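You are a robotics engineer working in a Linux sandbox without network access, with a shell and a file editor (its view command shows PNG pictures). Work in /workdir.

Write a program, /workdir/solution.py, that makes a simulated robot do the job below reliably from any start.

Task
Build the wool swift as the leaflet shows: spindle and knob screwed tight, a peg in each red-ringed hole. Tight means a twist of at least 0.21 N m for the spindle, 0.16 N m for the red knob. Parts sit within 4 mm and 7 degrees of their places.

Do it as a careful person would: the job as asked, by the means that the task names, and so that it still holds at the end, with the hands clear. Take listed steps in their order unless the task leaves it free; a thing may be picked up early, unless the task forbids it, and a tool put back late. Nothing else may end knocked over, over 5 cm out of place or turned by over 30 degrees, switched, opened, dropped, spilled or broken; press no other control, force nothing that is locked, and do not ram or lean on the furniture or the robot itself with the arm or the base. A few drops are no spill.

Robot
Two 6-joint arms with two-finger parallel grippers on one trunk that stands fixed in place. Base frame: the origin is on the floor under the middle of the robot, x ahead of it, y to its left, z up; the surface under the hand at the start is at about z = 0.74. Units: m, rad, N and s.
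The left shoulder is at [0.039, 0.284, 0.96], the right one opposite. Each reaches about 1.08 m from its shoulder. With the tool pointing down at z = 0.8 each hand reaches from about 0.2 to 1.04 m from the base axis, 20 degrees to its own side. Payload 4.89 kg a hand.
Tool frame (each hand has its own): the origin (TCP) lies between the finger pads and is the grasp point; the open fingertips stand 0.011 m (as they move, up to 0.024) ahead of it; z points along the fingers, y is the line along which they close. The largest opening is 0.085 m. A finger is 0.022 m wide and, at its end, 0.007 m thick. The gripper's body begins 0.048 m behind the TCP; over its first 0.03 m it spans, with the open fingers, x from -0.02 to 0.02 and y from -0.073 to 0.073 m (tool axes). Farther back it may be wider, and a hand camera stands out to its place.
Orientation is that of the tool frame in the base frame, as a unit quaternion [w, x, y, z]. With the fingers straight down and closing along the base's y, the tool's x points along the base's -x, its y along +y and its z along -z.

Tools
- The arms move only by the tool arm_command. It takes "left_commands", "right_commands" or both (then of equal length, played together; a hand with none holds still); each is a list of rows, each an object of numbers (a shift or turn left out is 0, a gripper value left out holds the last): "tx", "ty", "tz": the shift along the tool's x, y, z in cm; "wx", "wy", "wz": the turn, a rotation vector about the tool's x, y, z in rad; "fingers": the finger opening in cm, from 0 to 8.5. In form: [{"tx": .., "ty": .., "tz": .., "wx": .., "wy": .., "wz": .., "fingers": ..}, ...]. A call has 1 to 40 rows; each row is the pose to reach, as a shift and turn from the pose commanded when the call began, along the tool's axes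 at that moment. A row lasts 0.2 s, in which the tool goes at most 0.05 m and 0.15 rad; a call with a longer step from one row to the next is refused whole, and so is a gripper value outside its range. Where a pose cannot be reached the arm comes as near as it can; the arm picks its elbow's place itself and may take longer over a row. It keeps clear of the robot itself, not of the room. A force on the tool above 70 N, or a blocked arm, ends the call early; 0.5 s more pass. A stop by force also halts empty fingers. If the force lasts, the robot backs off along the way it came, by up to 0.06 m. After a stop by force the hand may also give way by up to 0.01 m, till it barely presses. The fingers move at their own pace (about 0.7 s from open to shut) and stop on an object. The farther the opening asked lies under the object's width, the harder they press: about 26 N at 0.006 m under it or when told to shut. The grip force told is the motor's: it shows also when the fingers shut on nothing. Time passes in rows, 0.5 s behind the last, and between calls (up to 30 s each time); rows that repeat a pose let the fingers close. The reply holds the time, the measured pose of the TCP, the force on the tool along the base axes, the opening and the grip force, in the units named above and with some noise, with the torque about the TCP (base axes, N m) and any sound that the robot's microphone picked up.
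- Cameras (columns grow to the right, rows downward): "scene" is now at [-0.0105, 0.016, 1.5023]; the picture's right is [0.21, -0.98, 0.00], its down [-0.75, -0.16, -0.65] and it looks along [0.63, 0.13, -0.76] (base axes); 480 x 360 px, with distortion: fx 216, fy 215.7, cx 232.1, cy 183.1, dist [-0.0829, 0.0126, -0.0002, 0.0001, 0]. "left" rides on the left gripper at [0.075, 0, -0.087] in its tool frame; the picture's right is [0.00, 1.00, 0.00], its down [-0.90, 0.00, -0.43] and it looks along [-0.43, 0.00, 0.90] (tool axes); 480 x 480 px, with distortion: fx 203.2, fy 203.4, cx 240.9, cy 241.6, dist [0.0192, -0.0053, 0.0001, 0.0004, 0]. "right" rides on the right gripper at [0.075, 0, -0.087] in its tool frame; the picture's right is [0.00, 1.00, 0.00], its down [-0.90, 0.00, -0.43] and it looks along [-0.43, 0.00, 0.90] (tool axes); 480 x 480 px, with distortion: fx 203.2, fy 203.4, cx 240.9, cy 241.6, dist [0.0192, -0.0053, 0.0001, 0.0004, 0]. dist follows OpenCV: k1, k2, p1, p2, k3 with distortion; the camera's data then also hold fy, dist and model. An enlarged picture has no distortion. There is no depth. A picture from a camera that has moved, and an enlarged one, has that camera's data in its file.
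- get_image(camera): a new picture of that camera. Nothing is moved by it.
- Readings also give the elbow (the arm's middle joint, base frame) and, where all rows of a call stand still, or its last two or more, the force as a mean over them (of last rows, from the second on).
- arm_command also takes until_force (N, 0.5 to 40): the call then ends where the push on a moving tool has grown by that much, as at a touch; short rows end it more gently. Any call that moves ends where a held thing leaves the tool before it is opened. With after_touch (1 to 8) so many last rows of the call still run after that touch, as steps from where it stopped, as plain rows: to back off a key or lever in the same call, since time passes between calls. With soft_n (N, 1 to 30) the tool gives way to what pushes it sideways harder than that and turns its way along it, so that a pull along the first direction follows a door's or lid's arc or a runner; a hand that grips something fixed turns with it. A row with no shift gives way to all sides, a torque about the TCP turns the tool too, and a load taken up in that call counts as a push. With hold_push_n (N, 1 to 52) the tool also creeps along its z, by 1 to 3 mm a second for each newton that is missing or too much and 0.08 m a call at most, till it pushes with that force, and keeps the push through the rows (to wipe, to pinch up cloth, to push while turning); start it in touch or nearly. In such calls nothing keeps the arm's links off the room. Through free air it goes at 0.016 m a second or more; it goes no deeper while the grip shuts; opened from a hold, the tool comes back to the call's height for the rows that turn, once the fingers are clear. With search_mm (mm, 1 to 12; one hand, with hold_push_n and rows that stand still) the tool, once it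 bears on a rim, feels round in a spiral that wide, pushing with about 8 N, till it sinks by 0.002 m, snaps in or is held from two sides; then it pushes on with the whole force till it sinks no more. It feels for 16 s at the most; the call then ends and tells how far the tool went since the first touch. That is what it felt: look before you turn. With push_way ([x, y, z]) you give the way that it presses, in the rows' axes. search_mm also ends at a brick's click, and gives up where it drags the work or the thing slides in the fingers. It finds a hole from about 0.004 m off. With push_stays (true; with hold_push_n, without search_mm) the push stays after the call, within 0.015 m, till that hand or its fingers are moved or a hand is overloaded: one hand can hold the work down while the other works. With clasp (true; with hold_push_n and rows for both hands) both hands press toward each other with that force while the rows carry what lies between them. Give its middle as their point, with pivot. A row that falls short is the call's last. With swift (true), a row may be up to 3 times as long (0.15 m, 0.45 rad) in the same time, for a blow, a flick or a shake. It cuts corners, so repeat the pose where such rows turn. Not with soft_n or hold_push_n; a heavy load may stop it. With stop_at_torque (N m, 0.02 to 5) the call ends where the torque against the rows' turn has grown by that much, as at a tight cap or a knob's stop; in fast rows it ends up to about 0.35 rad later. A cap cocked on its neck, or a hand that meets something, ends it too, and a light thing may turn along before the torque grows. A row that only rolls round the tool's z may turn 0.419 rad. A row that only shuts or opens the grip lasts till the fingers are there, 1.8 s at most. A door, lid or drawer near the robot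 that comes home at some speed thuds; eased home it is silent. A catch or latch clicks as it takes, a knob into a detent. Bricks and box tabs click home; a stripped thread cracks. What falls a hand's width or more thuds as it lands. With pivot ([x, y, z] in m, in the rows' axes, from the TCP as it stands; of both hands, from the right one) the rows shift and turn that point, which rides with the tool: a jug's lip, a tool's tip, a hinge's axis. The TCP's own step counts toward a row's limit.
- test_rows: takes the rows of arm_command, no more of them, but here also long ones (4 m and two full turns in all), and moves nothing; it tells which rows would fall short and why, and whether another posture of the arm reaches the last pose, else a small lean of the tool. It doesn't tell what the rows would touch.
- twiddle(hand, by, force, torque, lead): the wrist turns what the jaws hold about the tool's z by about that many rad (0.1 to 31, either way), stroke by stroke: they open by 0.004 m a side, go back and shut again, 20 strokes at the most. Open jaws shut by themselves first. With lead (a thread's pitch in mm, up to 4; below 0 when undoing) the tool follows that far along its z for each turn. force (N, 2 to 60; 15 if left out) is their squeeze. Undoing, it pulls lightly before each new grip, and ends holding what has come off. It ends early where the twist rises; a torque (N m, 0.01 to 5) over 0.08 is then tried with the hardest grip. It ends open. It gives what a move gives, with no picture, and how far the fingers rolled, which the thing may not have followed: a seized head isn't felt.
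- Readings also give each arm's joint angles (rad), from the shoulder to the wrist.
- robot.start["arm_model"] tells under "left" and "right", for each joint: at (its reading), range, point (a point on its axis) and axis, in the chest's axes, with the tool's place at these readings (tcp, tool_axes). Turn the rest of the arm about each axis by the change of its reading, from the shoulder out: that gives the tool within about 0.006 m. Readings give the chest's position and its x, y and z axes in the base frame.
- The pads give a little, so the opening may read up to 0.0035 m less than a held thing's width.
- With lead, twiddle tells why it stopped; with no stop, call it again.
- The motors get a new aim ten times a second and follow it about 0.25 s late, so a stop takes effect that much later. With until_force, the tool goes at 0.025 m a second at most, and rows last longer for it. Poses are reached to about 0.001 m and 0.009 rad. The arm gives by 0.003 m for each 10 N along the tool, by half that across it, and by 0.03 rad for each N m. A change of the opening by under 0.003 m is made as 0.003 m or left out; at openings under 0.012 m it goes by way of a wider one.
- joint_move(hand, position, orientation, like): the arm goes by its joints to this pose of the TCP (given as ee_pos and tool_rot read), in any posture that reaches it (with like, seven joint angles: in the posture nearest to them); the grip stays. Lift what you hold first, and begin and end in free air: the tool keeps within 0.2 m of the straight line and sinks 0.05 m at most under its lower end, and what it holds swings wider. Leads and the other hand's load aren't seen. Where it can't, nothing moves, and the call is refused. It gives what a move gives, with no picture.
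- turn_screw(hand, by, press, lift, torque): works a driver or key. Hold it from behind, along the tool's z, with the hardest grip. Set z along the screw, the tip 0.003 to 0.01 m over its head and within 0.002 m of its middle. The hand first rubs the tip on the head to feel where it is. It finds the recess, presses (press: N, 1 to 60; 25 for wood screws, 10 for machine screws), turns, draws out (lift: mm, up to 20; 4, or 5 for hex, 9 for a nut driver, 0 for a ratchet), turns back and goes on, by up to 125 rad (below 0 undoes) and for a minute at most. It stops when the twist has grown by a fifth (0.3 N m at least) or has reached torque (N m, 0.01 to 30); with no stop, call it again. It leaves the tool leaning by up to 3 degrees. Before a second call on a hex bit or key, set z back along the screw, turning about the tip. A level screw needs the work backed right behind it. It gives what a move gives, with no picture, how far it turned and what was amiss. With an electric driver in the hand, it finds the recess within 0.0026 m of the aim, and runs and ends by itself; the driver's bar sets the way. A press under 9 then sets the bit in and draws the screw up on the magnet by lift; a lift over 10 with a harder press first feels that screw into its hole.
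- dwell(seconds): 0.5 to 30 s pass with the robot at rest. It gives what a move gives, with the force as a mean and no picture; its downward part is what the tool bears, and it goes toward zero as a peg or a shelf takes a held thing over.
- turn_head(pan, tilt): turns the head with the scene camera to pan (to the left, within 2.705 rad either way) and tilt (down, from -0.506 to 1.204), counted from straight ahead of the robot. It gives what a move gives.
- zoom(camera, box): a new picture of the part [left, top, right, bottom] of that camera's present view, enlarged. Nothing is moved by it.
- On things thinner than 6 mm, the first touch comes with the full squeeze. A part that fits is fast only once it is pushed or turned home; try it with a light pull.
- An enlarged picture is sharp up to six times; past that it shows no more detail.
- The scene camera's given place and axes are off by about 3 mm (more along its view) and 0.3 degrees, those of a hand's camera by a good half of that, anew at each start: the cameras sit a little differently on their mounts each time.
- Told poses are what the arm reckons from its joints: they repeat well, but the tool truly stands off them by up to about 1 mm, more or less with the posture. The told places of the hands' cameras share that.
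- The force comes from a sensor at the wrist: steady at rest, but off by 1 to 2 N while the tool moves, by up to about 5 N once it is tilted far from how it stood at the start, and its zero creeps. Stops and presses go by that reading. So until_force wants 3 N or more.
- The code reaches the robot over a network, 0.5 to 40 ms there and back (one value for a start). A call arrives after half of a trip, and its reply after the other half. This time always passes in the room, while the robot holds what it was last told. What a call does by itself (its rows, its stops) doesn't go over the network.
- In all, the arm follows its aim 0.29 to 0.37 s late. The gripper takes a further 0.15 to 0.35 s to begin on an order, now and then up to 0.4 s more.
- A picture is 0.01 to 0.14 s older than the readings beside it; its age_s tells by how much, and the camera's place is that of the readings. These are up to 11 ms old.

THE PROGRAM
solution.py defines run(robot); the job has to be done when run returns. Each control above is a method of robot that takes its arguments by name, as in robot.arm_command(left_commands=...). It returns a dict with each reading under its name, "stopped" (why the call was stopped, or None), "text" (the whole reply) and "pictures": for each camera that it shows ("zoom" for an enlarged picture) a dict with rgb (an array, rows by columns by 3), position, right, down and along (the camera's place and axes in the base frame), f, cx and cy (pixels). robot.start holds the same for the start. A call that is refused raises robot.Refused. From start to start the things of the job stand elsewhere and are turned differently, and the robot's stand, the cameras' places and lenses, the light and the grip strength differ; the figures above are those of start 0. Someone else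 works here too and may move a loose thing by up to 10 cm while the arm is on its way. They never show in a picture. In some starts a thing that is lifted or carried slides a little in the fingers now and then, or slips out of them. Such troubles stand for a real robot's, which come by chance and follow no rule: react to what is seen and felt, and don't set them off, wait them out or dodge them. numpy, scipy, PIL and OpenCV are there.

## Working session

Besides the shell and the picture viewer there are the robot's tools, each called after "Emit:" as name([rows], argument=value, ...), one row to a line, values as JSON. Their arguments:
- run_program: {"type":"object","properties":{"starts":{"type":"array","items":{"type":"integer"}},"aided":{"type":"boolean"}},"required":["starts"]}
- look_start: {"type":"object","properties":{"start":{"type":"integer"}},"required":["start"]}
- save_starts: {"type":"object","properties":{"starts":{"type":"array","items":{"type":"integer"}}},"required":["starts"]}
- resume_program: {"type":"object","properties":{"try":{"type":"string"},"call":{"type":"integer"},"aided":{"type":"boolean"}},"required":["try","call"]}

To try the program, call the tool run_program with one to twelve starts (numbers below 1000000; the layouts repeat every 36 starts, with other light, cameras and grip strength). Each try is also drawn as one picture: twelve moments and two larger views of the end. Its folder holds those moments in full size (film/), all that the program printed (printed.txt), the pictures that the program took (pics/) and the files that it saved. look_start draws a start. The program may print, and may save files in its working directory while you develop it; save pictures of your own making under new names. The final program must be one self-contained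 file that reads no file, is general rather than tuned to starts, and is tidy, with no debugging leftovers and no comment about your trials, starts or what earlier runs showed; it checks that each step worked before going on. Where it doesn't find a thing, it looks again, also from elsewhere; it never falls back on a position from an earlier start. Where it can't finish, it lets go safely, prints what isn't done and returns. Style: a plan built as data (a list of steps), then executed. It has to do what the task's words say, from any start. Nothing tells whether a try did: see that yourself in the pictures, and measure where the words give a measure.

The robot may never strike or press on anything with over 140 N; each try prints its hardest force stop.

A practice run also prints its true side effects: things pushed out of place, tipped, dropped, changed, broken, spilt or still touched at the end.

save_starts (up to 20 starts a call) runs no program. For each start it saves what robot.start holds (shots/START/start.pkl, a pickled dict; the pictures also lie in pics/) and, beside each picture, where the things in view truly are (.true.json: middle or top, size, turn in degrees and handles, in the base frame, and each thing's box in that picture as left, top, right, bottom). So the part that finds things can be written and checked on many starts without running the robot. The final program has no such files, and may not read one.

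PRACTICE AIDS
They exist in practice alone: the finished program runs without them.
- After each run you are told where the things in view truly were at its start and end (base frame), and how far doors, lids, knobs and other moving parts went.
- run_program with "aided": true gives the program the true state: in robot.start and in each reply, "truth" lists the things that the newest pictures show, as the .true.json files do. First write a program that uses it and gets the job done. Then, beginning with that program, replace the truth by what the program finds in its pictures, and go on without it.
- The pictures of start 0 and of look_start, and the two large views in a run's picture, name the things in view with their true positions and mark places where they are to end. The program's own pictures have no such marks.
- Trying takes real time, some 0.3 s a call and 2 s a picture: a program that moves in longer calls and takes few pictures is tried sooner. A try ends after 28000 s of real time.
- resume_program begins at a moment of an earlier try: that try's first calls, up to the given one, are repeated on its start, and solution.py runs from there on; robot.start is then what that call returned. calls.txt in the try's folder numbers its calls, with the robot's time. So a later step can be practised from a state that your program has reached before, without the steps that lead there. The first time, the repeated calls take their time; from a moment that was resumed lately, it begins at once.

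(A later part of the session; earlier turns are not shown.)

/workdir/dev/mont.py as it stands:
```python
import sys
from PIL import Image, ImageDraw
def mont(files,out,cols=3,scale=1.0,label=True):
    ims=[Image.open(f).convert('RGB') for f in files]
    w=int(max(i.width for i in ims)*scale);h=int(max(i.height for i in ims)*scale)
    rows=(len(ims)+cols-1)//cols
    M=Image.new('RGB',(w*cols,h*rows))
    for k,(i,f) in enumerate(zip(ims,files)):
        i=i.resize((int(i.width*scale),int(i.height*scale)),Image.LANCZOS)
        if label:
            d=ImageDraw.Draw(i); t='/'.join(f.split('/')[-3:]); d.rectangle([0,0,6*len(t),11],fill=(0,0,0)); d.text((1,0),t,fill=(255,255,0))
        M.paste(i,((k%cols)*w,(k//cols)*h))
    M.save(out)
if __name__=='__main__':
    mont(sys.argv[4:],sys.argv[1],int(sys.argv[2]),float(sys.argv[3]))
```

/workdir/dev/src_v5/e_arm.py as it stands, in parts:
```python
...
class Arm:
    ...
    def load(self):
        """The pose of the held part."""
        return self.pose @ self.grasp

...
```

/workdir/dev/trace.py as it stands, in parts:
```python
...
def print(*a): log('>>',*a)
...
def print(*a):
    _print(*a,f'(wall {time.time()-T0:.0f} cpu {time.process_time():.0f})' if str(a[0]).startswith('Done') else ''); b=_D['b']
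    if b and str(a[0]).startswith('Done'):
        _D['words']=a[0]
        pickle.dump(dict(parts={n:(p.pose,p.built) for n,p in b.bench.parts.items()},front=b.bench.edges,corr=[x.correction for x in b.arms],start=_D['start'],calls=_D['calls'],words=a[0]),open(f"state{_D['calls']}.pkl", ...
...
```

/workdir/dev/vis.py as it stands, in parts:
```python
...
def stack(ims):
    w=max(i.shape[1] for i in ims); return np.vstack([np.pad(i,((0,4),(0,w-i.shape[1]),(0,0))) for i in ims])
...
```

```bash
cd /workdir && python3 dev/mont.py /tmp/m.png 4 0.6 runs/068_start250/pics/{411,438,478,481,541,581,585,608,611,615,620,625,628,632,663,665}_zoom.png
```

```text
(no output)
```

View /tmp/m.png

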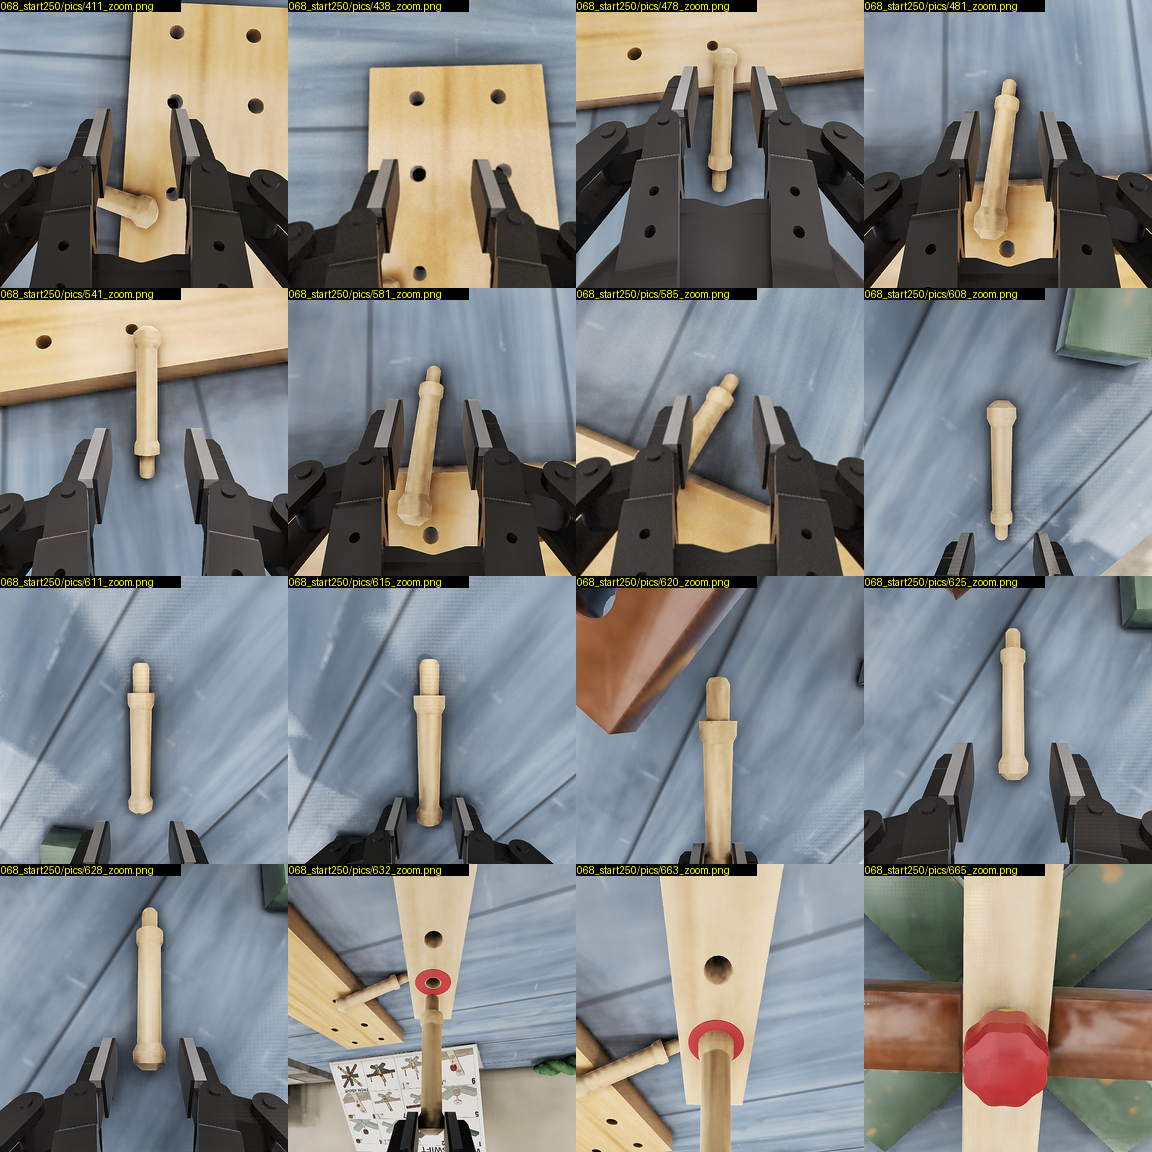

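```bash
cd /workdir && ls runs/068_start250/pics | grep png | sed 's/_zoom.png//' | awk '$1>=330 && $1<=402' | tr '\n' ' '; python3 dev/mont.py /tmp/m.png 5 0.5 runs/068_start250/pics/{426,427,434,436,446,456,461,462,464,465,490,505,514,527,536,539,547,558,564,594}_zoom.png; sed -n 350,620p runs/068_start250/calls.txt | awk '{printf "%s:%s:%s ",$1,$2,substr($4,1,1)}'
```

```text
334 336 339 343 350 353 356 365 366 368 369 371 373 375 376 378 379 383 385 388 391 394 395 397 398 402 350:1165.8:a 351:1165.8:z 352:1173.0:a 353:1175.7:a 354:1175.7:z 355:1175.7:z 356:1179.0:a 357:1179.1:z 358:1179.1:z 359:1183.0:a 360:1187.3:a 361:1187.3:z 362:1187.4:z 363:1190.7:a 364:1190.7:z 365:1190.7:z 366:1209.5:a 367:1211.2:a 368:1217.5:a 369:1220.3:a 370:1220.4:z 371:1228.0:a 372:1229.8:a 373:1234.2:a 374:1234.2:z 375:1234.2:z 376:1238.9:a 377:1238.9:z 378:1239.0:z 379:1242.5:a 380:1242.5:z 381:1242.5:z 382:1248.1:a 383:1252.8:a 384:1252.8:z 385:1252.9:z 386:1257.4:a 387:1257.4:z 388:1257.4:z 389:1280.1:a 390:1281.5:a 391:1289.2:a 392:1289.3:z 393:1299.6:a 394:1299.6:z 395:1305.7:a 396:1305.7:z 397:1323.8:a 398:1325.8:a 399:1327.5:a 400:1333.8:a 401:1333.8:z 402:1338.8:a 403:1338.8:z 404:1340.9:a 405:1343.4:a 406:1344.9:a 407:1347.5:a 408:1349.4:a 409:1356.2:a 410:1357.5:a 411:1359.3:a 412:1362.4:a 413:1362.4:z 414:1364.3:a 415:1365.9:a 416:1367.8:a 417:1370.5:a 418:1370.5:z 419:1370.5:z 420:1374.8:a 421:1374.8:z 422:1374.9:z 423:1379.5:a 424:1379.5:z 425:1382.8:a 426:1382.8:z 427:1382.8:z 428:1387.1:a 429:1387.1:z 430:1387.2:z 431:1398.0:a 432:1404.8:a 433:1407.6:a 434:1407.6:z 435:1415.8:a 436:1417.8:a 437:1417.9:z 438:1425.2:a 439:1430.7:a 440:1430.7:z 441:1437.1:a 442:1443.7:a 443:1443.7:z 444:1449.6:a 445:1449.6:z 446:1449.6:z 447:1452.9:a 448:1452.9:z 449:1453.0:z 450:1456.9:a 451:1461.2:a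 452:1461.2:z 453:1461.2:z 454:1464.5:a 455:1464.6:z 456:1464.6:z 457:1484.0:a 458:1485.9:a 459:1490.6:a 460:1490.6:z 461:1495.8:a 462:1497.6:a 463:1504.0:a 464:1507.0:a 465:1507.0:z 466:1514.9:a 467:1517.0:a 468:1523.3:a 469:1523.3:z 470:1529.8:a 471:1534.1:a 472:1534.1:z 473:1534.2:z 474:1538.9:a 475:1538.9:z 476:1538.9:z 477:1542.4:a 478:1542.4:z 479:1542.5:z 480:1548.0:a 481:1552.7:a 482:1552.7:z 483:1552.8:z 484:1557.3:a 485:1557.3:z 486:1557.4:z 487:1582.0:a 488:1587.3:a 489:1590.5:a 490:1590.6:z 491:1597.8:a 492:1599.6:a 493:1599.6:z 494:1608.7:a 495:1608.7:z 496:1618.7:a 497:1620.3:a 498:1626.9:a 499:1626.9:z 500:1631.1:a 501:1631.1:z 502:1638.3:a 503:1644.1:a 504:1645.5:a 505:1647.0:a 506:1649.6:a 507:1651.7:a 508:1658.5:a 509:1659.7:a 510:1661.6:a 511:1664.1:a 512:1664.1:z 513:1665.9:a 514:1667.6:a 515:1669.4:a 516:1672.1:a 517:1672.1:z 518:1672.2:z 519:1676.5:a 520:1676.5:z 521:1676.5:z 522:1681.1:a 523:1681.2:z 524:1683.8:a 525:1683.8:z 526:1687.0:a 527:1687.0:z 528:1687.1:z 529:1691.4:a 530:1691.4:z 531:1691.4:z 532:1702.7:a 533:1706.6:a 534:1706.6:z 535:1713.7:a 536:1715.3:a 537:1722.0:a 538:1722.1:z 539:1741.0:a 540:1747.2:a 541:1747.2:z 542:1763.3:a 543:1763.3:z 544:1769.0:a 545:1769.0:z 546:1769.1:z 547:1772.4:a 548:1772.4:z 549:1772.4:z 550:1776.3:a 551:1780.6:a 552:1780.7:z 553:1780.7:z 554:1784.0:a 555:1784.0:z 556:1784.0:z 557:1810.8:a 558:1812.7:a 559:1819.0:a 560:1819.0:z 561:1837.8:a 562:1839.7:a 563:1839.7:z 564:1854.1:a 565:1856.3:a 566:1856.3:z 567:1857.8:a 568:1859.9:a 569:1866.1:a 570:1868.0:a 571:1868.0:z 572:1871.7:a 573:1872.9:a 574:1874.7:a 575:1878.0:a 576:1878.0:z 577:1880.2:a 578:1882.5:a 579:1882.5:z 580:1883.8:a 581:1885.8:a 582:1893.7:a 583:1893.8:z 584:1895.3:a 585:1896.7:a 586:1898.2:a 587:1900.8:a 588:1901.8:a 589:1903.2:a 590:1904.3:a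 591:1905.5:a 592:1906.5:a 593:1907.9:a 594:1908.9:a 595:1910.3:a 596:1911.3:a 597:1912.7:a 598:1913.7:a 599:1915.1:a 600:1916.2:a 601:1917.5:a 602:1918.5:a 603:1919.9:a 604:1921.0:a 605:1922.3:a 606:1923.3:a 607:1924.7:a 608:1925.8:a 609:1927.1:a 610:1928.2:a 611:1930.0:a 612:1931.2:a 613:1933.1:a 614:1933.1:z 615:1936.5:a 616:1936.5:z 617:1941.6:a 
```

View /tmp/m.png

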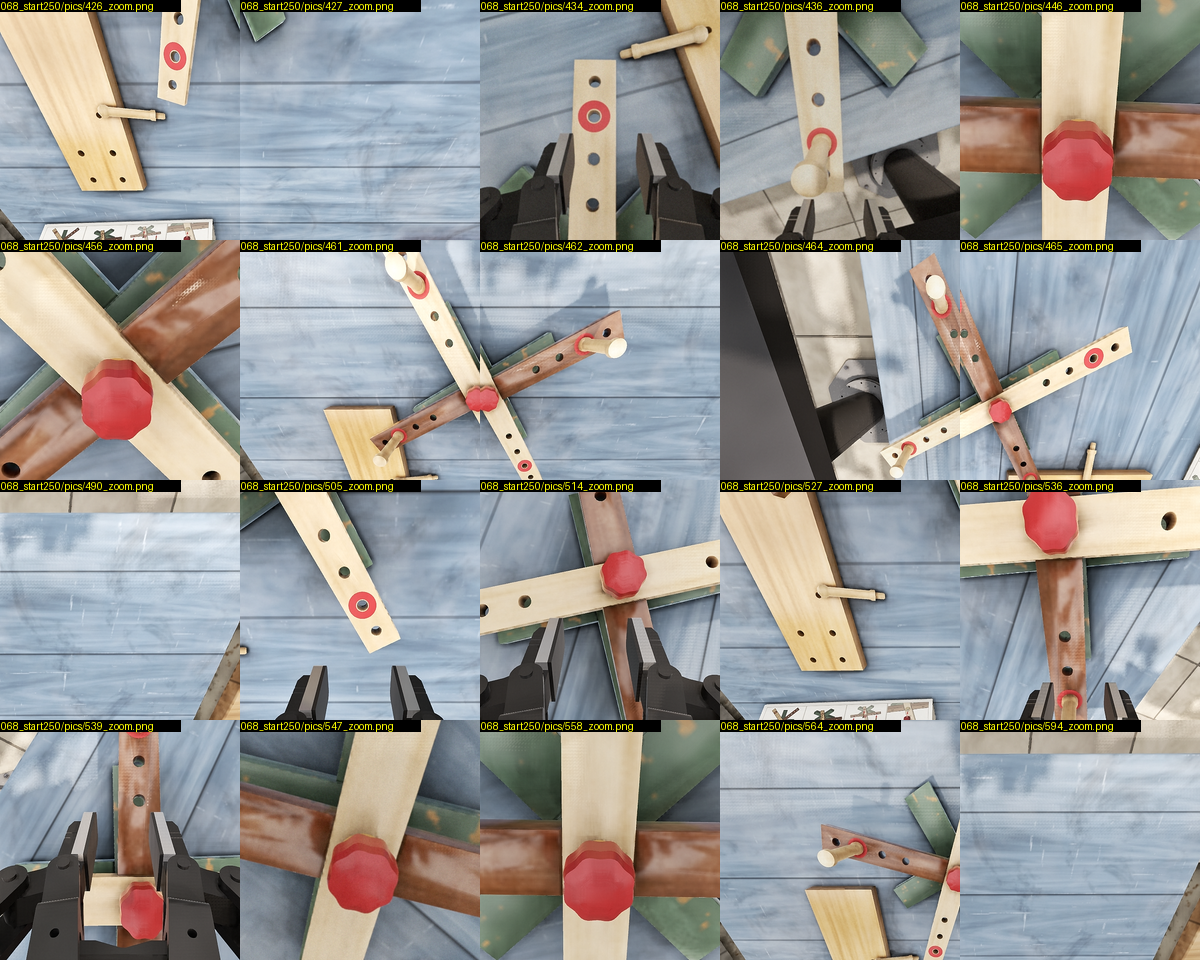

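```bash
cd /workdir && python3 dev/mont.py /tmp/m.png 5 0.5 runs/068_start250/pics/{489,497,505,514,523,524,530,531,536,539,541,547,558,564,565,567,568,570,572,593}_zoom.png; python3 - <<'EOF'
import json,numpy as np
np.set_printoptions(precision=3,suppress=True)
for n in (446,456,467,505,514,536,539,541,545,547,558,570,572):
    d=json.load(open(f'/workdir/runs/068_start250/pics/{n}_zoom.json'))
    T=np.stack([d['right'],d['down'],d['along']],-1)
    M=np.array([[0,1,0],[-0.9,0,-0.43],[-0.43,0,0.9]]).T
    R=T@M.T; p=np.array(d['position'])-R@np.array([0.075,0,-0.087])
    print(n,'tcp',p,'z',R[:,2],'x',R[:,0])
EOF
```

```text
446 tcp [0.505 0.167 0.925] z [ 0.004 -0.    -0.997] x [-0.967  0.246 -0.003]
456 tcp [0.507 0.167 0.925] z [ 0.    -0.004 -0.997] x [-0.966  0.25  -0.001]
467 tcp [0.506 0.167 0.925] z [-0.001  0.001 -0.997] x [-0.966  0.248  0.001]
505 tcp [0.646 0.235 0.965] z [-0.002  0.    -0.997] x [-0.997  0.002  0.002]
514 tcp [0.51  0.227 0.907] z [ 0.161 -0.567 -0.805] x [ 0.222 -0.773  0.589]
536 tcp [0.446 0.255 0.905] z [ 0.003 -0.003 -0.998] x [ 0.419 -0.905  0.004]
539 tcp [0.474 0.199 0.907] z [-0.272  0.521 -0.806] x [-0.372  0.715  0.588]
541 tcp [0.731 0.078 0.82 ] z [-0.118 -0.711 -0.69 ] x [-0.112 -0.68   0.721]
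545 tcp [ 0.819 -0.006  0.841] z [-0.002 -0.005 -0.997] x [-0.997  0.038  0.002]
547 tcp [0.505 0.167 0.924] z [ 0.002 -0.002 -0.997] x [-0.735 -0.674 -0.   ]
558 tcp [0.506 0.166 0.925] z [-0.003 -0.002 -0.997] x [-0.965  0.252  0.002]
570 tcp [0.507 0.167 0.925] z [-0.004  0.002 -0.997] x [-0.966  0.248  0.005]
572 tcp [0.65  0.126 0.89 ] z [ 0.    -0.001 -0.997] x [-0.966  0.248 -0.001]
```

View /tmp/m.png

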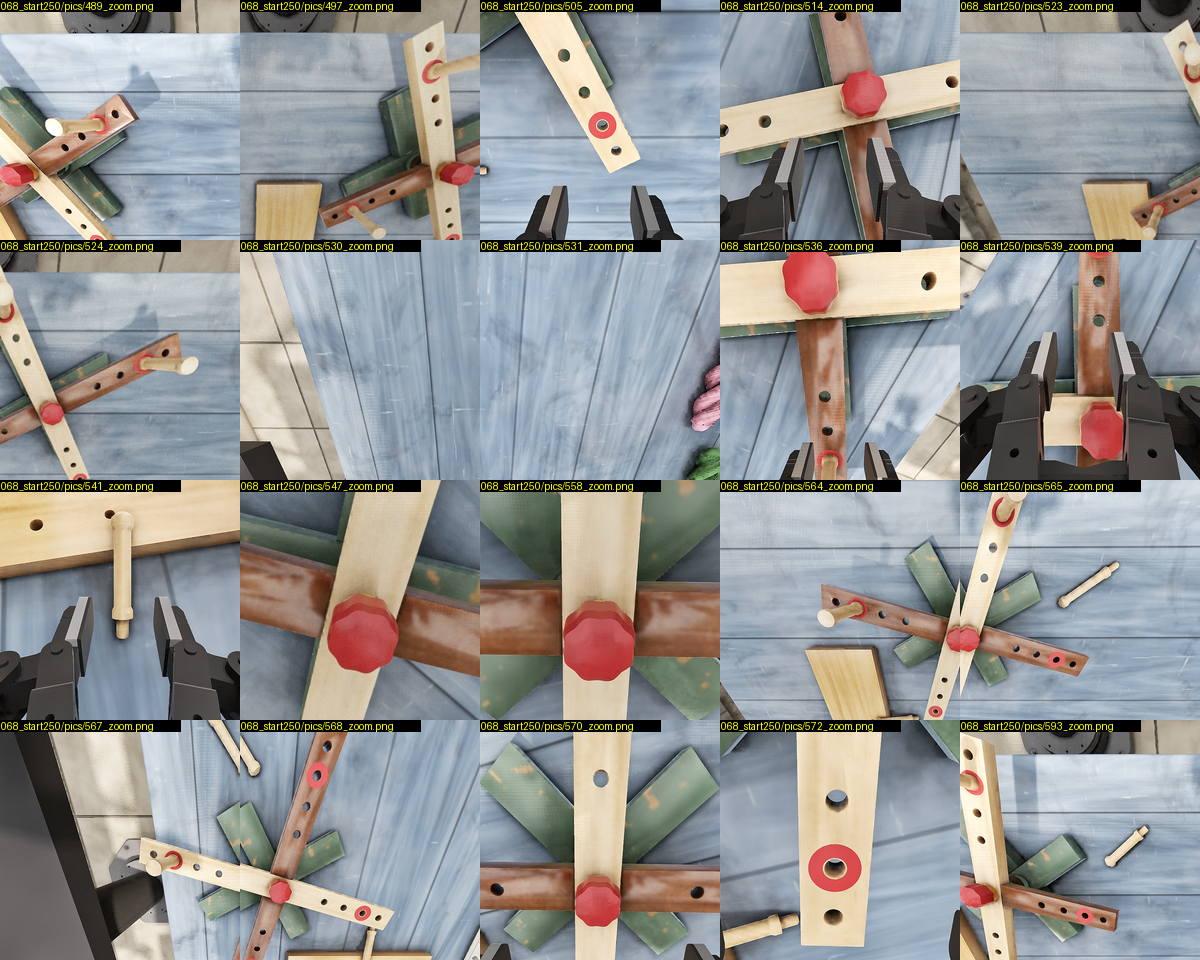

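```bash
cd /workdir && cat > solution.py <<'EOF'
def run(robot):
    r = robot.get_image(camera="scene")
    for k in ("time_s", "left_ee_pos", "left_tool_rot", "right_ee_pos", "right_tool_rot", "left_grip_width", "right_grip_width"):
        print(k, robot.start[k])
    print([(t["centre"], t["tilt"]) for t in r["truth"] if t["name"] == "peg"])
EOF
```

```text
(no output)
```

Emit:
resume_program(try="068_start250", call=501, aided=true)

```text
start 250: the program ran to its end; ended at 1631 s after 1 calls; force stops 0; side effects: none; picture: runs/069_start250/film.png
truly, at the start (base frame, m): lower foot middle [0.7, 0.212, 0.753], turned 69.0 degrees; upper foot middle [0.905, 0.3, 0.753], turned -125.0 degrees; wooden spacer middle [0.664, -0.095, 0.775], turned -90.0 degrees; bearing ring middle [0.634, -0.034, 0.768], turned -90.0 degrees; dark arm middle [0.768, 0.523, 0.749], turned 2.0 degrees; pale arm middle [0.765, 0.638, 0.749], turned 6.0 degrees; brass collar middle [0.584, -0.096, 0.768], turned -90.0 degrees; peg middle [0.844, -0.032, 0.798], turned -90.0 degrees; peg middle [0.844, -0.092, 0.798], turned -90.0 degrees; peg middle [0.789, -0.033, 0.798], turned -90.0 degrees; peg middle [0.789, -0.093, 0.798], turned -90.0 degrees; spindle middle [0.885, 0.1, 0.753], turned 93.0 degrees; red knob middle [0.729, -0.098, 0.776], turned -90.0 degrees; parts board middle [0.709, -0.063, 0.752], turned -90.0 degrees
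truly, at the end (base frame, m): lower foot middle [0.504, 0.168, 0.753], turned 29.0 degrees; upper foot middle [0.504, 0.169, 0.753], turned 119.0 degrees; wooden spacer middle [0.504, 0.168, 0.791], turned -83.0 degrees; bearing ring middle [0.504, 0.169, 0.806], turned -89.0 degrees; dark arm middle [0.504, 0.168, 0.82], turned 117.0 degrees; pale arm middle [0.504, 0.168, 0.82], turned 28.0 degrees; brass collar middle [0.504, 0.168, 0.833], turned -29.0 degrees; peg middle [0.722, 0.025, 0.762], turned -158.0 degrees; peg middle [0.372, 0.097, 0.863], turned 1.0 degrees; peg middle [0.573, 0.034, 0.863], turned -50.0 degrees; peg middle [0.435, 0.301, 0.863], turned -3.0 degrees; spindle middle [0.504, 0.168, 0.798], turned 154.0 degrees; red knob middle [0.504, 0.168, 0.852], turned -107.0 degrees; parts board middle [0.709, -0.063, 0.752], turned -90.0 degrees
time_s 1631.1
left_ee_pos [0.3997, 0.6502, 1.0602]
left_tool_rot [0.0, 0.0, 1.0, 0.0]
right_ee_pos [0.5045, 0.1678, 0.9243]
right_tool_rot [0.001, -0.362, 0.932, 0.0]
left_grip_width 0.0356
right_grip_width 0.0852
[([0.722, 0.025, 0.762], 69), ([0.372, 0.097, 0.863], 0), ([0.573, 0.034, 0.863], 0), ([0.435, 0.301, 0.863], 0)]
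```

Emit:
resume_program(try="068_start250", call=507, aided=true)

```text
start 250: the program ran to its end; ended at 1652 s after 1 calls; force stops 0; side effects: swift upper is still touched; picture: runs/070_start250/film.png
truly, at the start (base frame, m): lower foot middle [0.7, 0.212, 0.753], turned 69.0 degrees; upper foot middle [0.905, 0.3, 0.753], turned -125.0 degrees; wooden spacer middle [0.664, -0.095, 0.775], turned -90.0 degrees; bearing ring middle [0.634, -0.034, 0.768], turned -90.0 degrees; dark arm middle [0.768, 0.523, 0.749], turned 2.0 degrees; pale arm middle [0.765, 0.638, 0.749], turned 6.0 degrees; brass collar middle [0.584, -0.096, 0.768], turned -90.0 degrees; peg middle [0.844, -0.032, 0.798], turned -90.0 degrees; peg middle [0.844, -0.092, 0.798], turned -90.0 degrees; peg middle [0.789, -0.033, 0.798], turned -90.0 degrees; peg middle [0.789, -0.093, 0.798], turned -90.0 degrees; spindle middle [0.885, 0.1, 0.753], turned 93.0 degrees; red knob middle [0.729, -0.098, 0.776], turned -90.0 degrees; parts board middle [0.709, -0.063, 0.752], turned -90.0 degrees
truly, at the end (base frame, m): lower foot middle [0.504, 0.168, 0.753], turned 29.0 degrees; upper foot middle [0.504, 0.169, 0.753], turned 119.0 degrees; wooden spacer middle [0.504, 0.168, 0.791], turned -83.0 degrees; dark arm middle [0.504, 0.168, 0.82], turned 120.0 degrees; pale arm middle [0.504, 0.168, 0.82], turned 29.0 degrees; peg middle [0.722, 0.025, 0.762], turned -158.0 degrees; peg middle [0.372, 0.096, 0.863], turned 2.0 degrees; peg middle [0.578, 0.037, 0.863], turned -48.0 degrees; peg middle [0.46, 0.322, 0.789], turned -93.0 degrees; parts board middle [0.709, -0.063, 0.752], turned -90.0 degrees; sieve plate middle [0.61, -0.78, 0.752],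 turned -90.0 degrees; lavender basket middle [0.67, -0.695, 0.775], turned -90.0 degrees; spirit burner middle [0.615, -0.865, 0.762], turned -90.0 degrees
time_s 1651.7
left_ee_pos [0.4266, 0.1253, 0.8367]
left_tool_rot [0.001, -0.242, 0.97, 0.0]
right_ee_pos [0.4003, -0.6499, 1.0596]
right_tool_rot [-0.001, -0.001, 1.0, 0.002]
left_grip_width 0.036
right_grip_width 0.0852
[([0.722, 0.025, 0.762], 69), ([0.372, 0.096, 0.863], 0), ([0.578, 0.037, 0.863], 0), ([0.46, 0.322, 0.789], 159)]
```

```bash
cd /workdir && sed -n 1,246p src/b_models.py
```

```text
# ---------------------------------------------------------------- the parts' and the hand's shapes

@dataclass
class Shape:
    """What a thing fills and shows. Edges are short strokes: (middle, half span) pairs."""
    solids: list
    strokes: list = field(default_factory=list)
    barrels: list = field(default_factory=list)

    def line(self, start, end, step=6):
        start, end = np.array(start, float), np.array(end, float)
        count = int(np.ceil(np.linalg.norm(end - start) / step))
        span = (end - start) / count
        self.strokes += [np.array([start + span * (i + 0.5), span / 2]) * MM for i in range(count)]

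    def circle(self, radius, z, x=0, count=None):
        count = count or int(np.clip(radius * 3, 16, 48))
        angles = np.arange(2 * count + 1) * np.pi / count
        rim = np.stack([x + radius * np.cos(angles), radius * np.sin(angles), np.full_like(angles, z)], -1) * MM
        self.strokes += [np.array([rim[i], (rim[i + 1] - rim[i - 1]) / 2]) for i in range(1, 2 * count, 2)]

    def edges(self, eye):
        """All strokes, with the outlines of the round sections as seen from the eye."""
        outline = Shape([])
        for radius, low, high in self.barrels:
            opening = np.arccos(min(1.0, radius * MM / max(np.hypot(*eye[:2]), 1e-6)))
            for angle in bearing(eye) + np.array([opening, -opening]):
                x, y = radius * np.cos(angle), radius * np.sin(angle)
                outline.line((x, y, low), (x, y, high), step=2.5)
        return np.array(self.strokes + outline.strokes)

    def skin(self):
        return np.vstack([solid.skin(6 * MM) for solid in self.solids])


def bar_shape(length, width, height, notch_up, peg_holes=()):
    """A bar with a half-lap notch and a bore in its middle. The origin is the bar's middle."""
    x, y, z, notch = length / 2, width / 2, height / 2, width / 2 + 0.9
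    shape = Shape([block((notch, x), (-y, y), (-z, z)), block((-x, -notch), (-y, y), (-z, z)),
                   block((-notch - 1, notch + 1), (-y, y), (-z, 0) if notch_up else (0, z))])
    open_z = z if notch_up else -z
    for side in (1, -1):
        shape.line((-x, side * y, -open_z), (x, side * y, -open_z))
        shape.line((-notch, side * y, 0), (notch, side * y, 0))
        shape.line((side * notch, -y, open_z), (side * notch, y, open_z), step=5)
        for level in (z, -z):
            shape.line((side * x, -y, level), (side * x, y, level), step=3)
        for end in (1, -1):
            shape.line((end * notch, side * y, open_z), (end * x, side * y, open_z))
        for along in peg_holes:
            shape.circle(5.4, z, side * along, count=12)
            if along == RED_RING:
                shape.circle(13.0, z, side * along)
    shape.circle(4.25, 0 if notch_up else z, count=20)
    return shape


def notch_shape():
    """The two edges that show on top of a foot only if its notch is up."""
    shape = Shape([])
    for x in (-23.4, 23.4):
        shape.line((x, -19, 13), (x, 19, 13), step=9)
    return shape


def ring_shape(radius, height):
    shape = Shape([drum(radius, -height / 2, height / 2)], barrels=[(radius, -height / 2, height / 2)])
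    shape.circle(radius, height / 2)
    shape.circle(radius, -height / 2)
    shape.circle(5.7, height / 2)
    return shape


def spindle_shape():
    """The origin is the middle of the thumb wheel; z runs along the long shaft."""
    shape = Shape([drum(3.7, -27.4, -6), drum(16, -6, 6), drum(15, -7, 7), drum(4, 6, 77)],
                  barrels=[(3.6, -26, -8), (16, -6, 6), (4, 8, 67), (3.6, 68, 76)])
    for radius, z in ((16, 6), (16, -6), (15, 7), (15, -7), (3, 78), (3.6, -27.5)):
        shape.circle(radius, z, count=32 if radius > 10 else 16)
    return shape


def knob_shape():
    shape = Shape([drum(15.4, -12.5, 1), drum(14.4, 1, 8.5), drum(7, 8.5, 12.5)])
    for radius, z in ((16.1, -12.5), (15.3, 8.5), (5, -12.5)):
        shape.circle(radius, z)
    return shape


def peg_shape():
    """The origin is the middle of the shoulder that rests on the arm; the head is up."""
    shape = Shape([drum(5, -15, 0), drum(8.5, 0, 5), drum(7, 5, 73), drum(9.5, 73, 80), drum(5, 80, 85)],
                  barrels=[(5, -14, -1), (8.5, 0, 5), (7, 11, 66), (9.5, 73, 80)])
    for radius, z in ((8.7, 0), (9, 81), (5, -14.5)):
        shape.circle(radius, z)
    return shape


def board_shape():
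    shape = Shape([block((-65, 65), (-160, 160), (-12, 12))])
    corners = [(65, 160), (-65, 160), (-65, -160), (65, -160)]
    for z in (12, -12):
        for start, end in zip(corners, corners[1:] + corners[:1]):
            shape.line((*start, z), (*end, z))
    return shape


def leaflet_shape():
    """A card that leans back along +x. The origin is the middle of its lower edge."""
    slope = np.array([0.58, 0, 0.815])
    shape = Shape([Solid(frame(slope * 163 * MM + X * 3 * MM, swing(Z, slope)), np.array([2, 210, 163]) * MM),
                   block((25, 190), (-210, 210), (0, 25))])
    shape.line((0, -210, 2), (0, 210, 2))
    for y in (-210, 210):
        shape.line((0, y, 2), slope * 80 + (0, y, 2), step=3)
    return shape


def tip_reach(opening):
    """How far the fingertips stand ahead of the TCP."""
    return float(np.interp(opening / MM, (20, 36, 45, 60, 70, 85), (24, 22.9, 21.7, 18.8, 16, 10.8))) * MM


def hand_solids(opening):
    """The gripper, its camera and the wrist in the tool frame."""
    half, tip = opening / MM / 2, tip_reach(opening) / MM
    solids = [block((-17, 17), (-17, 17), (-60, -48)), block((-17, 17), (-40, 40), (-100, -60)),
              block((-53, -30), (-16, 16), (-120, -80)), drum(40, -142, -95), drum(45, -290, -142)]
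    for side in (1, -1):
        solids += [block((-11, 11), (side * half, side * (half + 7)), (tip - 7, tip)),
                   block((-11, 11), (side * half, side * (half + 13.5)), (tip - 38, tip - 6.5)),
                   block((-15, 15), (side * (half + 1), side * (half + 32)), (tip - 56, tip - 38))]
        links = [((half + 7, tip - 43), (12.7, -76), 19.5), ((half + 26, tip - 50), (63, -62 - half * 0.66), 17.5)]
        for start, end, width in links:
            start, end = (np.array([0, side * y, z]) * MM for y, z in (start, end))
            solids.append(Solid(frame((start + end) / 2, swing(Z, unit(start - end))),
                                np.array([width * MM, 6 * MM, np.linalg.norm(end - start) / 2 + 5 * MM])))
    return solids


@functools.cache
def hand_skin(opening_mm):
    solids = hand_solids(opening_mm * MM) + [CAMERA_BODY]
    return np.vstack([solid.skin(12 * MM if solid.is_round else 6 * MM) for solid in solids])


CAMERA_BODY = block((66, 102), (-22, 22), (-116, -78))
RED_RING = 150
PEG_HOLES = (80, 115, RED_RING, 180)

# Colours as spans of log(red / green), log(blue / green) and brightness.
GREEN = ((-0.45, -0.08), (-0.35, -0.05), (0.1, 0.9))
BROWN = ((0.17, 0.70), (-0.70, -0.05), (0.1, 0.72))
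CREAM = ((0.00, 0.14), (-0.32, -0.07), (0.6, 1.1))
BIRCH = ((0.00, 0.19), (-0.36, -0.07), (0.55, 1.1))
PINE = ((0.04, 0.28), (-0.55, -0.12), (0.45, 1.1))
BRASS = ((0.03, 0.35), (-1.20, -0.25), (0.3, 1.1))
RED = ((0.55, 2.50), (-0.25, 0.20), (0.0, 0.7))
WHITE = ((-0.04, 0.05), (-0.06, 0.04), (0.7, 1.1))
STEEL = ((-0.32, 0.10), (-0.10, 0.28), (0.05, 1.1))


@dataclass
class Hold:
    """Where the pads may take a part, in mm: how high on its axis, its width there, how far the tips
    may pass that point, how far along a bar, and whether they close along the axis."""
    height: float
    width: float
    depth: float
    aside: float = 0.0
    on_faces: bool = False
    cost: float = 0.0

    @property
    def opening(self):
        return (self.width + 14) * MM


@dataclass(eq=False)
class Kind:
    """A sort of thing: its shape, its colour at some spots, its ways to rest on a flat top and to be held."""
    shape: Shape
    colour: tuple
    spots: np.ndarray
    rests: list
    holds: list = field(default_factory=list)
    is_round: bool = False
    period: float = np.pi
    has_tip: bool = False

    @property
    def radius(self):
        return float(np.linalg.norm(np.array(self.shape.strokes)[:, 0], axis=-1).max())

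    def period_at(self, pose):
        """After what turn about the vertical the thing looks the same; zero if after any."""
        return self.period if is_upright(pose) else 2 * np.pi


def is_upright(pose):
    return abs(pose[2, 2]) > 0.9


def spots(xs, ys, zs):
    return np.array(list(itertools.product(xs, ys, zs)), float) * MM


def resting(height, lean=0.0):
    return frame(Z * height * MM, Y * lean * DEG)


def bar_kind(length, width, height, notch_up, colour, peg_holes=()):
    along = [x for x in np.linspace(-length / 2 + 6, length / 2 - 6, 14) if abs(abs(x) - RED_RING) > 14 and abs(x) > 28]
    depth = height / 2 - 2
    holds = [Hold(0, width, depth, width / 2 + 15), Hold(0, width, depth, -width / 2 - 15, cost=0.7),
             Hold(0, width, depth, width / 2 + 35, cost=1.5)]
    return Kind(bar_shape(length, width, height, notch_up, peg_holes), colour,
                spots(along, (-width / 3.2, width / 3.2), [height / 2]), [resting(height / 2)], holds)


def ring_kind(radius, height, colour):
    middle = (radius + 6) / 2 / np.sqrt(2)
    return Kind(ring_shape(radius, height), colour, spots((-middle, middle), (-middle, middle), [height / 4]),
                [resting(height / 2), resting(radius, 90)], [Hold(0, 2 * radius, 8)], True, 0.0)


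FOOT_BELOW = bar_kind(260, 45, 26, True, GREEN)
FOOT_ABOVE = bar_kind(260, 45, 26, False, GREEN)
ARM_BELOW = bar_kind(400, 36, 18, True, BROWN, PEG_HOLES)
ARM_ABOVE = bar_kind(400, 36, 18, False, CREAM, PEG_HOLES)
SPACER = ring_kind(19, 22, BROWN)
BEARING = ring_kind(21, 9, WHITE)
COLLAR = ring_kind(13, 9, BRASS)
KNOB = Kind(knob_shape(), RED, spots((-7, 7), (-7, 7), [4]), [resting(12.5), resting(17, 90), resting(12.5, 180)],
            [Hold(-4, 34, 6)], True, 0.0)
WHEEL = Hold(0, 32, 12)
SHAFT = Hold(27, 8, 6)
SPINDLE = Kind(spindle_shape(), STEEL, spots([0], [0], (-15, 0, 20, 40, 60)), [resting(16.8, 99.8)],
               [SHAFT, WHEEL, Hold(0, 14, -5.5, on_faces=True, cost=0.8)], True, 0.0, True)
PEG = Kind(peg_shape(), BIRCH, spots([0], [0], (5, 20, 35, 50, 65, 77)), [resting(8.5, 89.2)],
           [Hold(76, 19, 15), Hold(40, 14, 6)], True, 0.0, True)
BOARD = Kind(board_shape(), PINE, spots((-55, 0, 55), range(-150, 151, 50), [12]), [resting(12)])
LEAFLET = Kind(leaflet_shape(), WHITE, spots([5], range(-200, 201, 25), [7]), [resting(0)], period=2 * np.pi)
```

Emit:
resume_program(try="068_start250", call=506, aided=true)

```text
start 250: the program ran to its end; ended at 1650 s after 1 calls; force stops 0; side effects: none; picture: runs/071_start250/film.png
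truly, at the start (base frame, m): lower foot middle [0.7, 0.212, 0.753], turned 69.0 degrees; upper foot middle [0.905, 0.3, 0.753], turned -125.0 degrees; wooden spacer middle [0.664, -0.095, 0.775], turned -90.0 degrees; bearing ring middle [0.634, -0.034, 0.768], turned -90.0 degrees; dark arm middle [0.768, 0.523, 0.749], turned 2.0 degrees; pale arm middle [0.765, 0.638, 0.749], turned 6.0 degrees; brass collar middle [0.584, -0.096, 0.768], turned -90.0 degrees; peg middle [0.844, -0.032, 0.798], turned -90.0 degrees; peg middle [0.844, -0.092, 0.798], turned -90.0 degrees; peg middle [0.789, -0.033, 0.798], turned -90.0 degrees; peg middle [0.789, -0.093, 0.798], turned -90.0 degrees; spindle middle [0.885, 0.1, 0.753], turned 93.0 degrees; red knob middle [0.729, -0.098, 0.776], turned -90.0 degrees; parts board middle [0.709, -0.063, 0.752], turned -90.0 degrees
truly, at the end (base frame, m): lower foot middle [0.504, 0.168, 0.753], turned 29.0 degrees; upper foot middle [0.504, 0.169, 0.753], turned 119.0 degrees; wooden spacer middle [0.504, 0.168, 0.791], turned -83.0 degrees; dark arm middle [0.504, 0.168, 0.82], turned 117.0 degrees; pale arm middle [0.504, 0.168, 0.82], turned 28.0 degrees; peg middle [0.722, 0.025, 0.762], turned -158.0 degrees; peg middle [0.372, 0.097, 0.863], turned 1.0 degrees; peg middle [0.573, 0.034, 0.863], turned -50.0 degrees; peg middle [0.435, 0.301, 0.863], turned -3.0 degrees; parts board middle [0.709, -0.063, 0.752], turned -90.0 degrees; sieve plate middle [0.61, -0.78, 0.752], turned -90.0 degrees; lavender basket middle [0.67, -0.695, 0.775], turned -90.0 degrees; spirit burner middle [0.615, -0.865, 0.762], turned -90.0 degrees
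time_s 1649.6
left_ee_pos [0.4267, 0.1253, 0.8366]
left_tool_rot [0.001, -0.242, 0.97, 0.0]
right_ee_pos [0.4006, -0.6501, 1.0596]
right_tool_rot [-0.001, -0.001, 1.0, 0.002]
left_grip_width 0.0504
right_grip_width 0.0852
[([0.722, 0.025, 0.762], 69), ([0.372, 0.097, 0.863], 0), ([0.573, 0.034, 0.863], 0), ([0.435, 0.301, 0.863], 0)]
```

```bash
cd /workdir && cat src/*.py > solution.py; python3 - <<'EOF'
import json,glob,numpy as np
np.set_printoptions(precision=3,suppress=True)
fs=sorted(glob.glob('/workdir/runs/068_start250/pics/*_zoom.json'),key=lambda f:int(f.split('/')[-1].split('_')[0]))
for f in fs:
    n=int(f.split('/')[-1].split('_')[0])
    if not(20<n<75 or 350<n<402): continue
    d=json.load(open(f)); print(n,np.array(d['position']),end='; ')
print(d.keys())
EOF
sed -n 1,204p src/a_geometry.py | grep -n "^def \|^class \|    def "
```

```text
23 [0.689 0.174 0.901]; 26 [0.689 0.177 0.851]; 31 [0.476 0.15  0.881]; 36 [0.475 0.151 0.903]; 39 [0.546 0.105 0.925]; 41 [0.444 0.13  0.926]; 44 [0.47  0.233 0.925]; 46 [0.572 0.208 0.925]; 52 [0.583 0.166 0.923]; 54 [0.504 0.094 0.923]; 57 [0.433 0.173 0.924]; 59 [0.511 0.244 0.923]; 60 [0.511 0.244 0.923]; 65 [0.888 0.269 0.9  ]; 69 [0.886 0.268 0.851]; 74 [0.486 0.202 0.877]; 353 [ 0.779 -0.072  0.984]; 356 [ 0.779 -0.07   0.935]; 365 [0.422 0.167 1.14 ]; 366 [0.422 0.167 1.14 ]; 368 [0.456 0.24  1.148]; 369 [0.456 0.24  1.148]; 371 [0.434 0.185 1.012]; 373 [0.577 0.143 0.976]; 375 [0.568 0.124 1.14 ]; 376 [0.568 0.124 1.14 ]; 378 [0.6   0.198 1.147]; 379 [0.6   0.198 1.147]; 383 [0.728 0.032 0.931]; 385 [0.726 0.064 0.932]; 388 [ 0.712 -0.057  0.921]; 391 [0.733 0.042 0.931]; 394 [0.426 0.499 1.147]; 395 [0.426 0.499 1.147]; 397 [0.712 0.498 1.132]; 398 [0.712 0.498 1.132]; dict_keys(['position', 'right', 'down',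 'along', 'f', 'cx', 'cy', 'age_s'])
21:class Trouble(Exception):
25:def succeeds(action, *arguments):
36:def frame(place=(0, 0, 0), turn=(0, 0, 0)):
44:def spin(turn):
48:def inverse(pose):
55:def carry(pose, points):
60:def raised(pose, height):
64:def turned_about(pose, centre, turn):
68:def turn_of(pose):
72:def unit(vector):
76:def swing(start, end):
82:def angle_between(first, second):
86:def wrapped(angle, period=2 * np.pi):
90:def bearing(vector):
94:def gap(first, second):
99:def gap_across(first, second):
104:def toward(degrees):
109:def level_directions(step=15):
113:def spread(low, high, step):
117:def crowding(distance, least, enough):
122:def cheapest(options, judge, patience=np.inf):
136:class Solid:
142:    def moved(self, pose):
145:    def local(self, points):
148:    def distance(self, points):
157:    def hides(self, eye, points, margin):
172:    def skin(self, step):
185:def block(xs, ys, zs):
191:def drum(radius, low, high):
196:def clearance(points, solids, enough=0.05):
```

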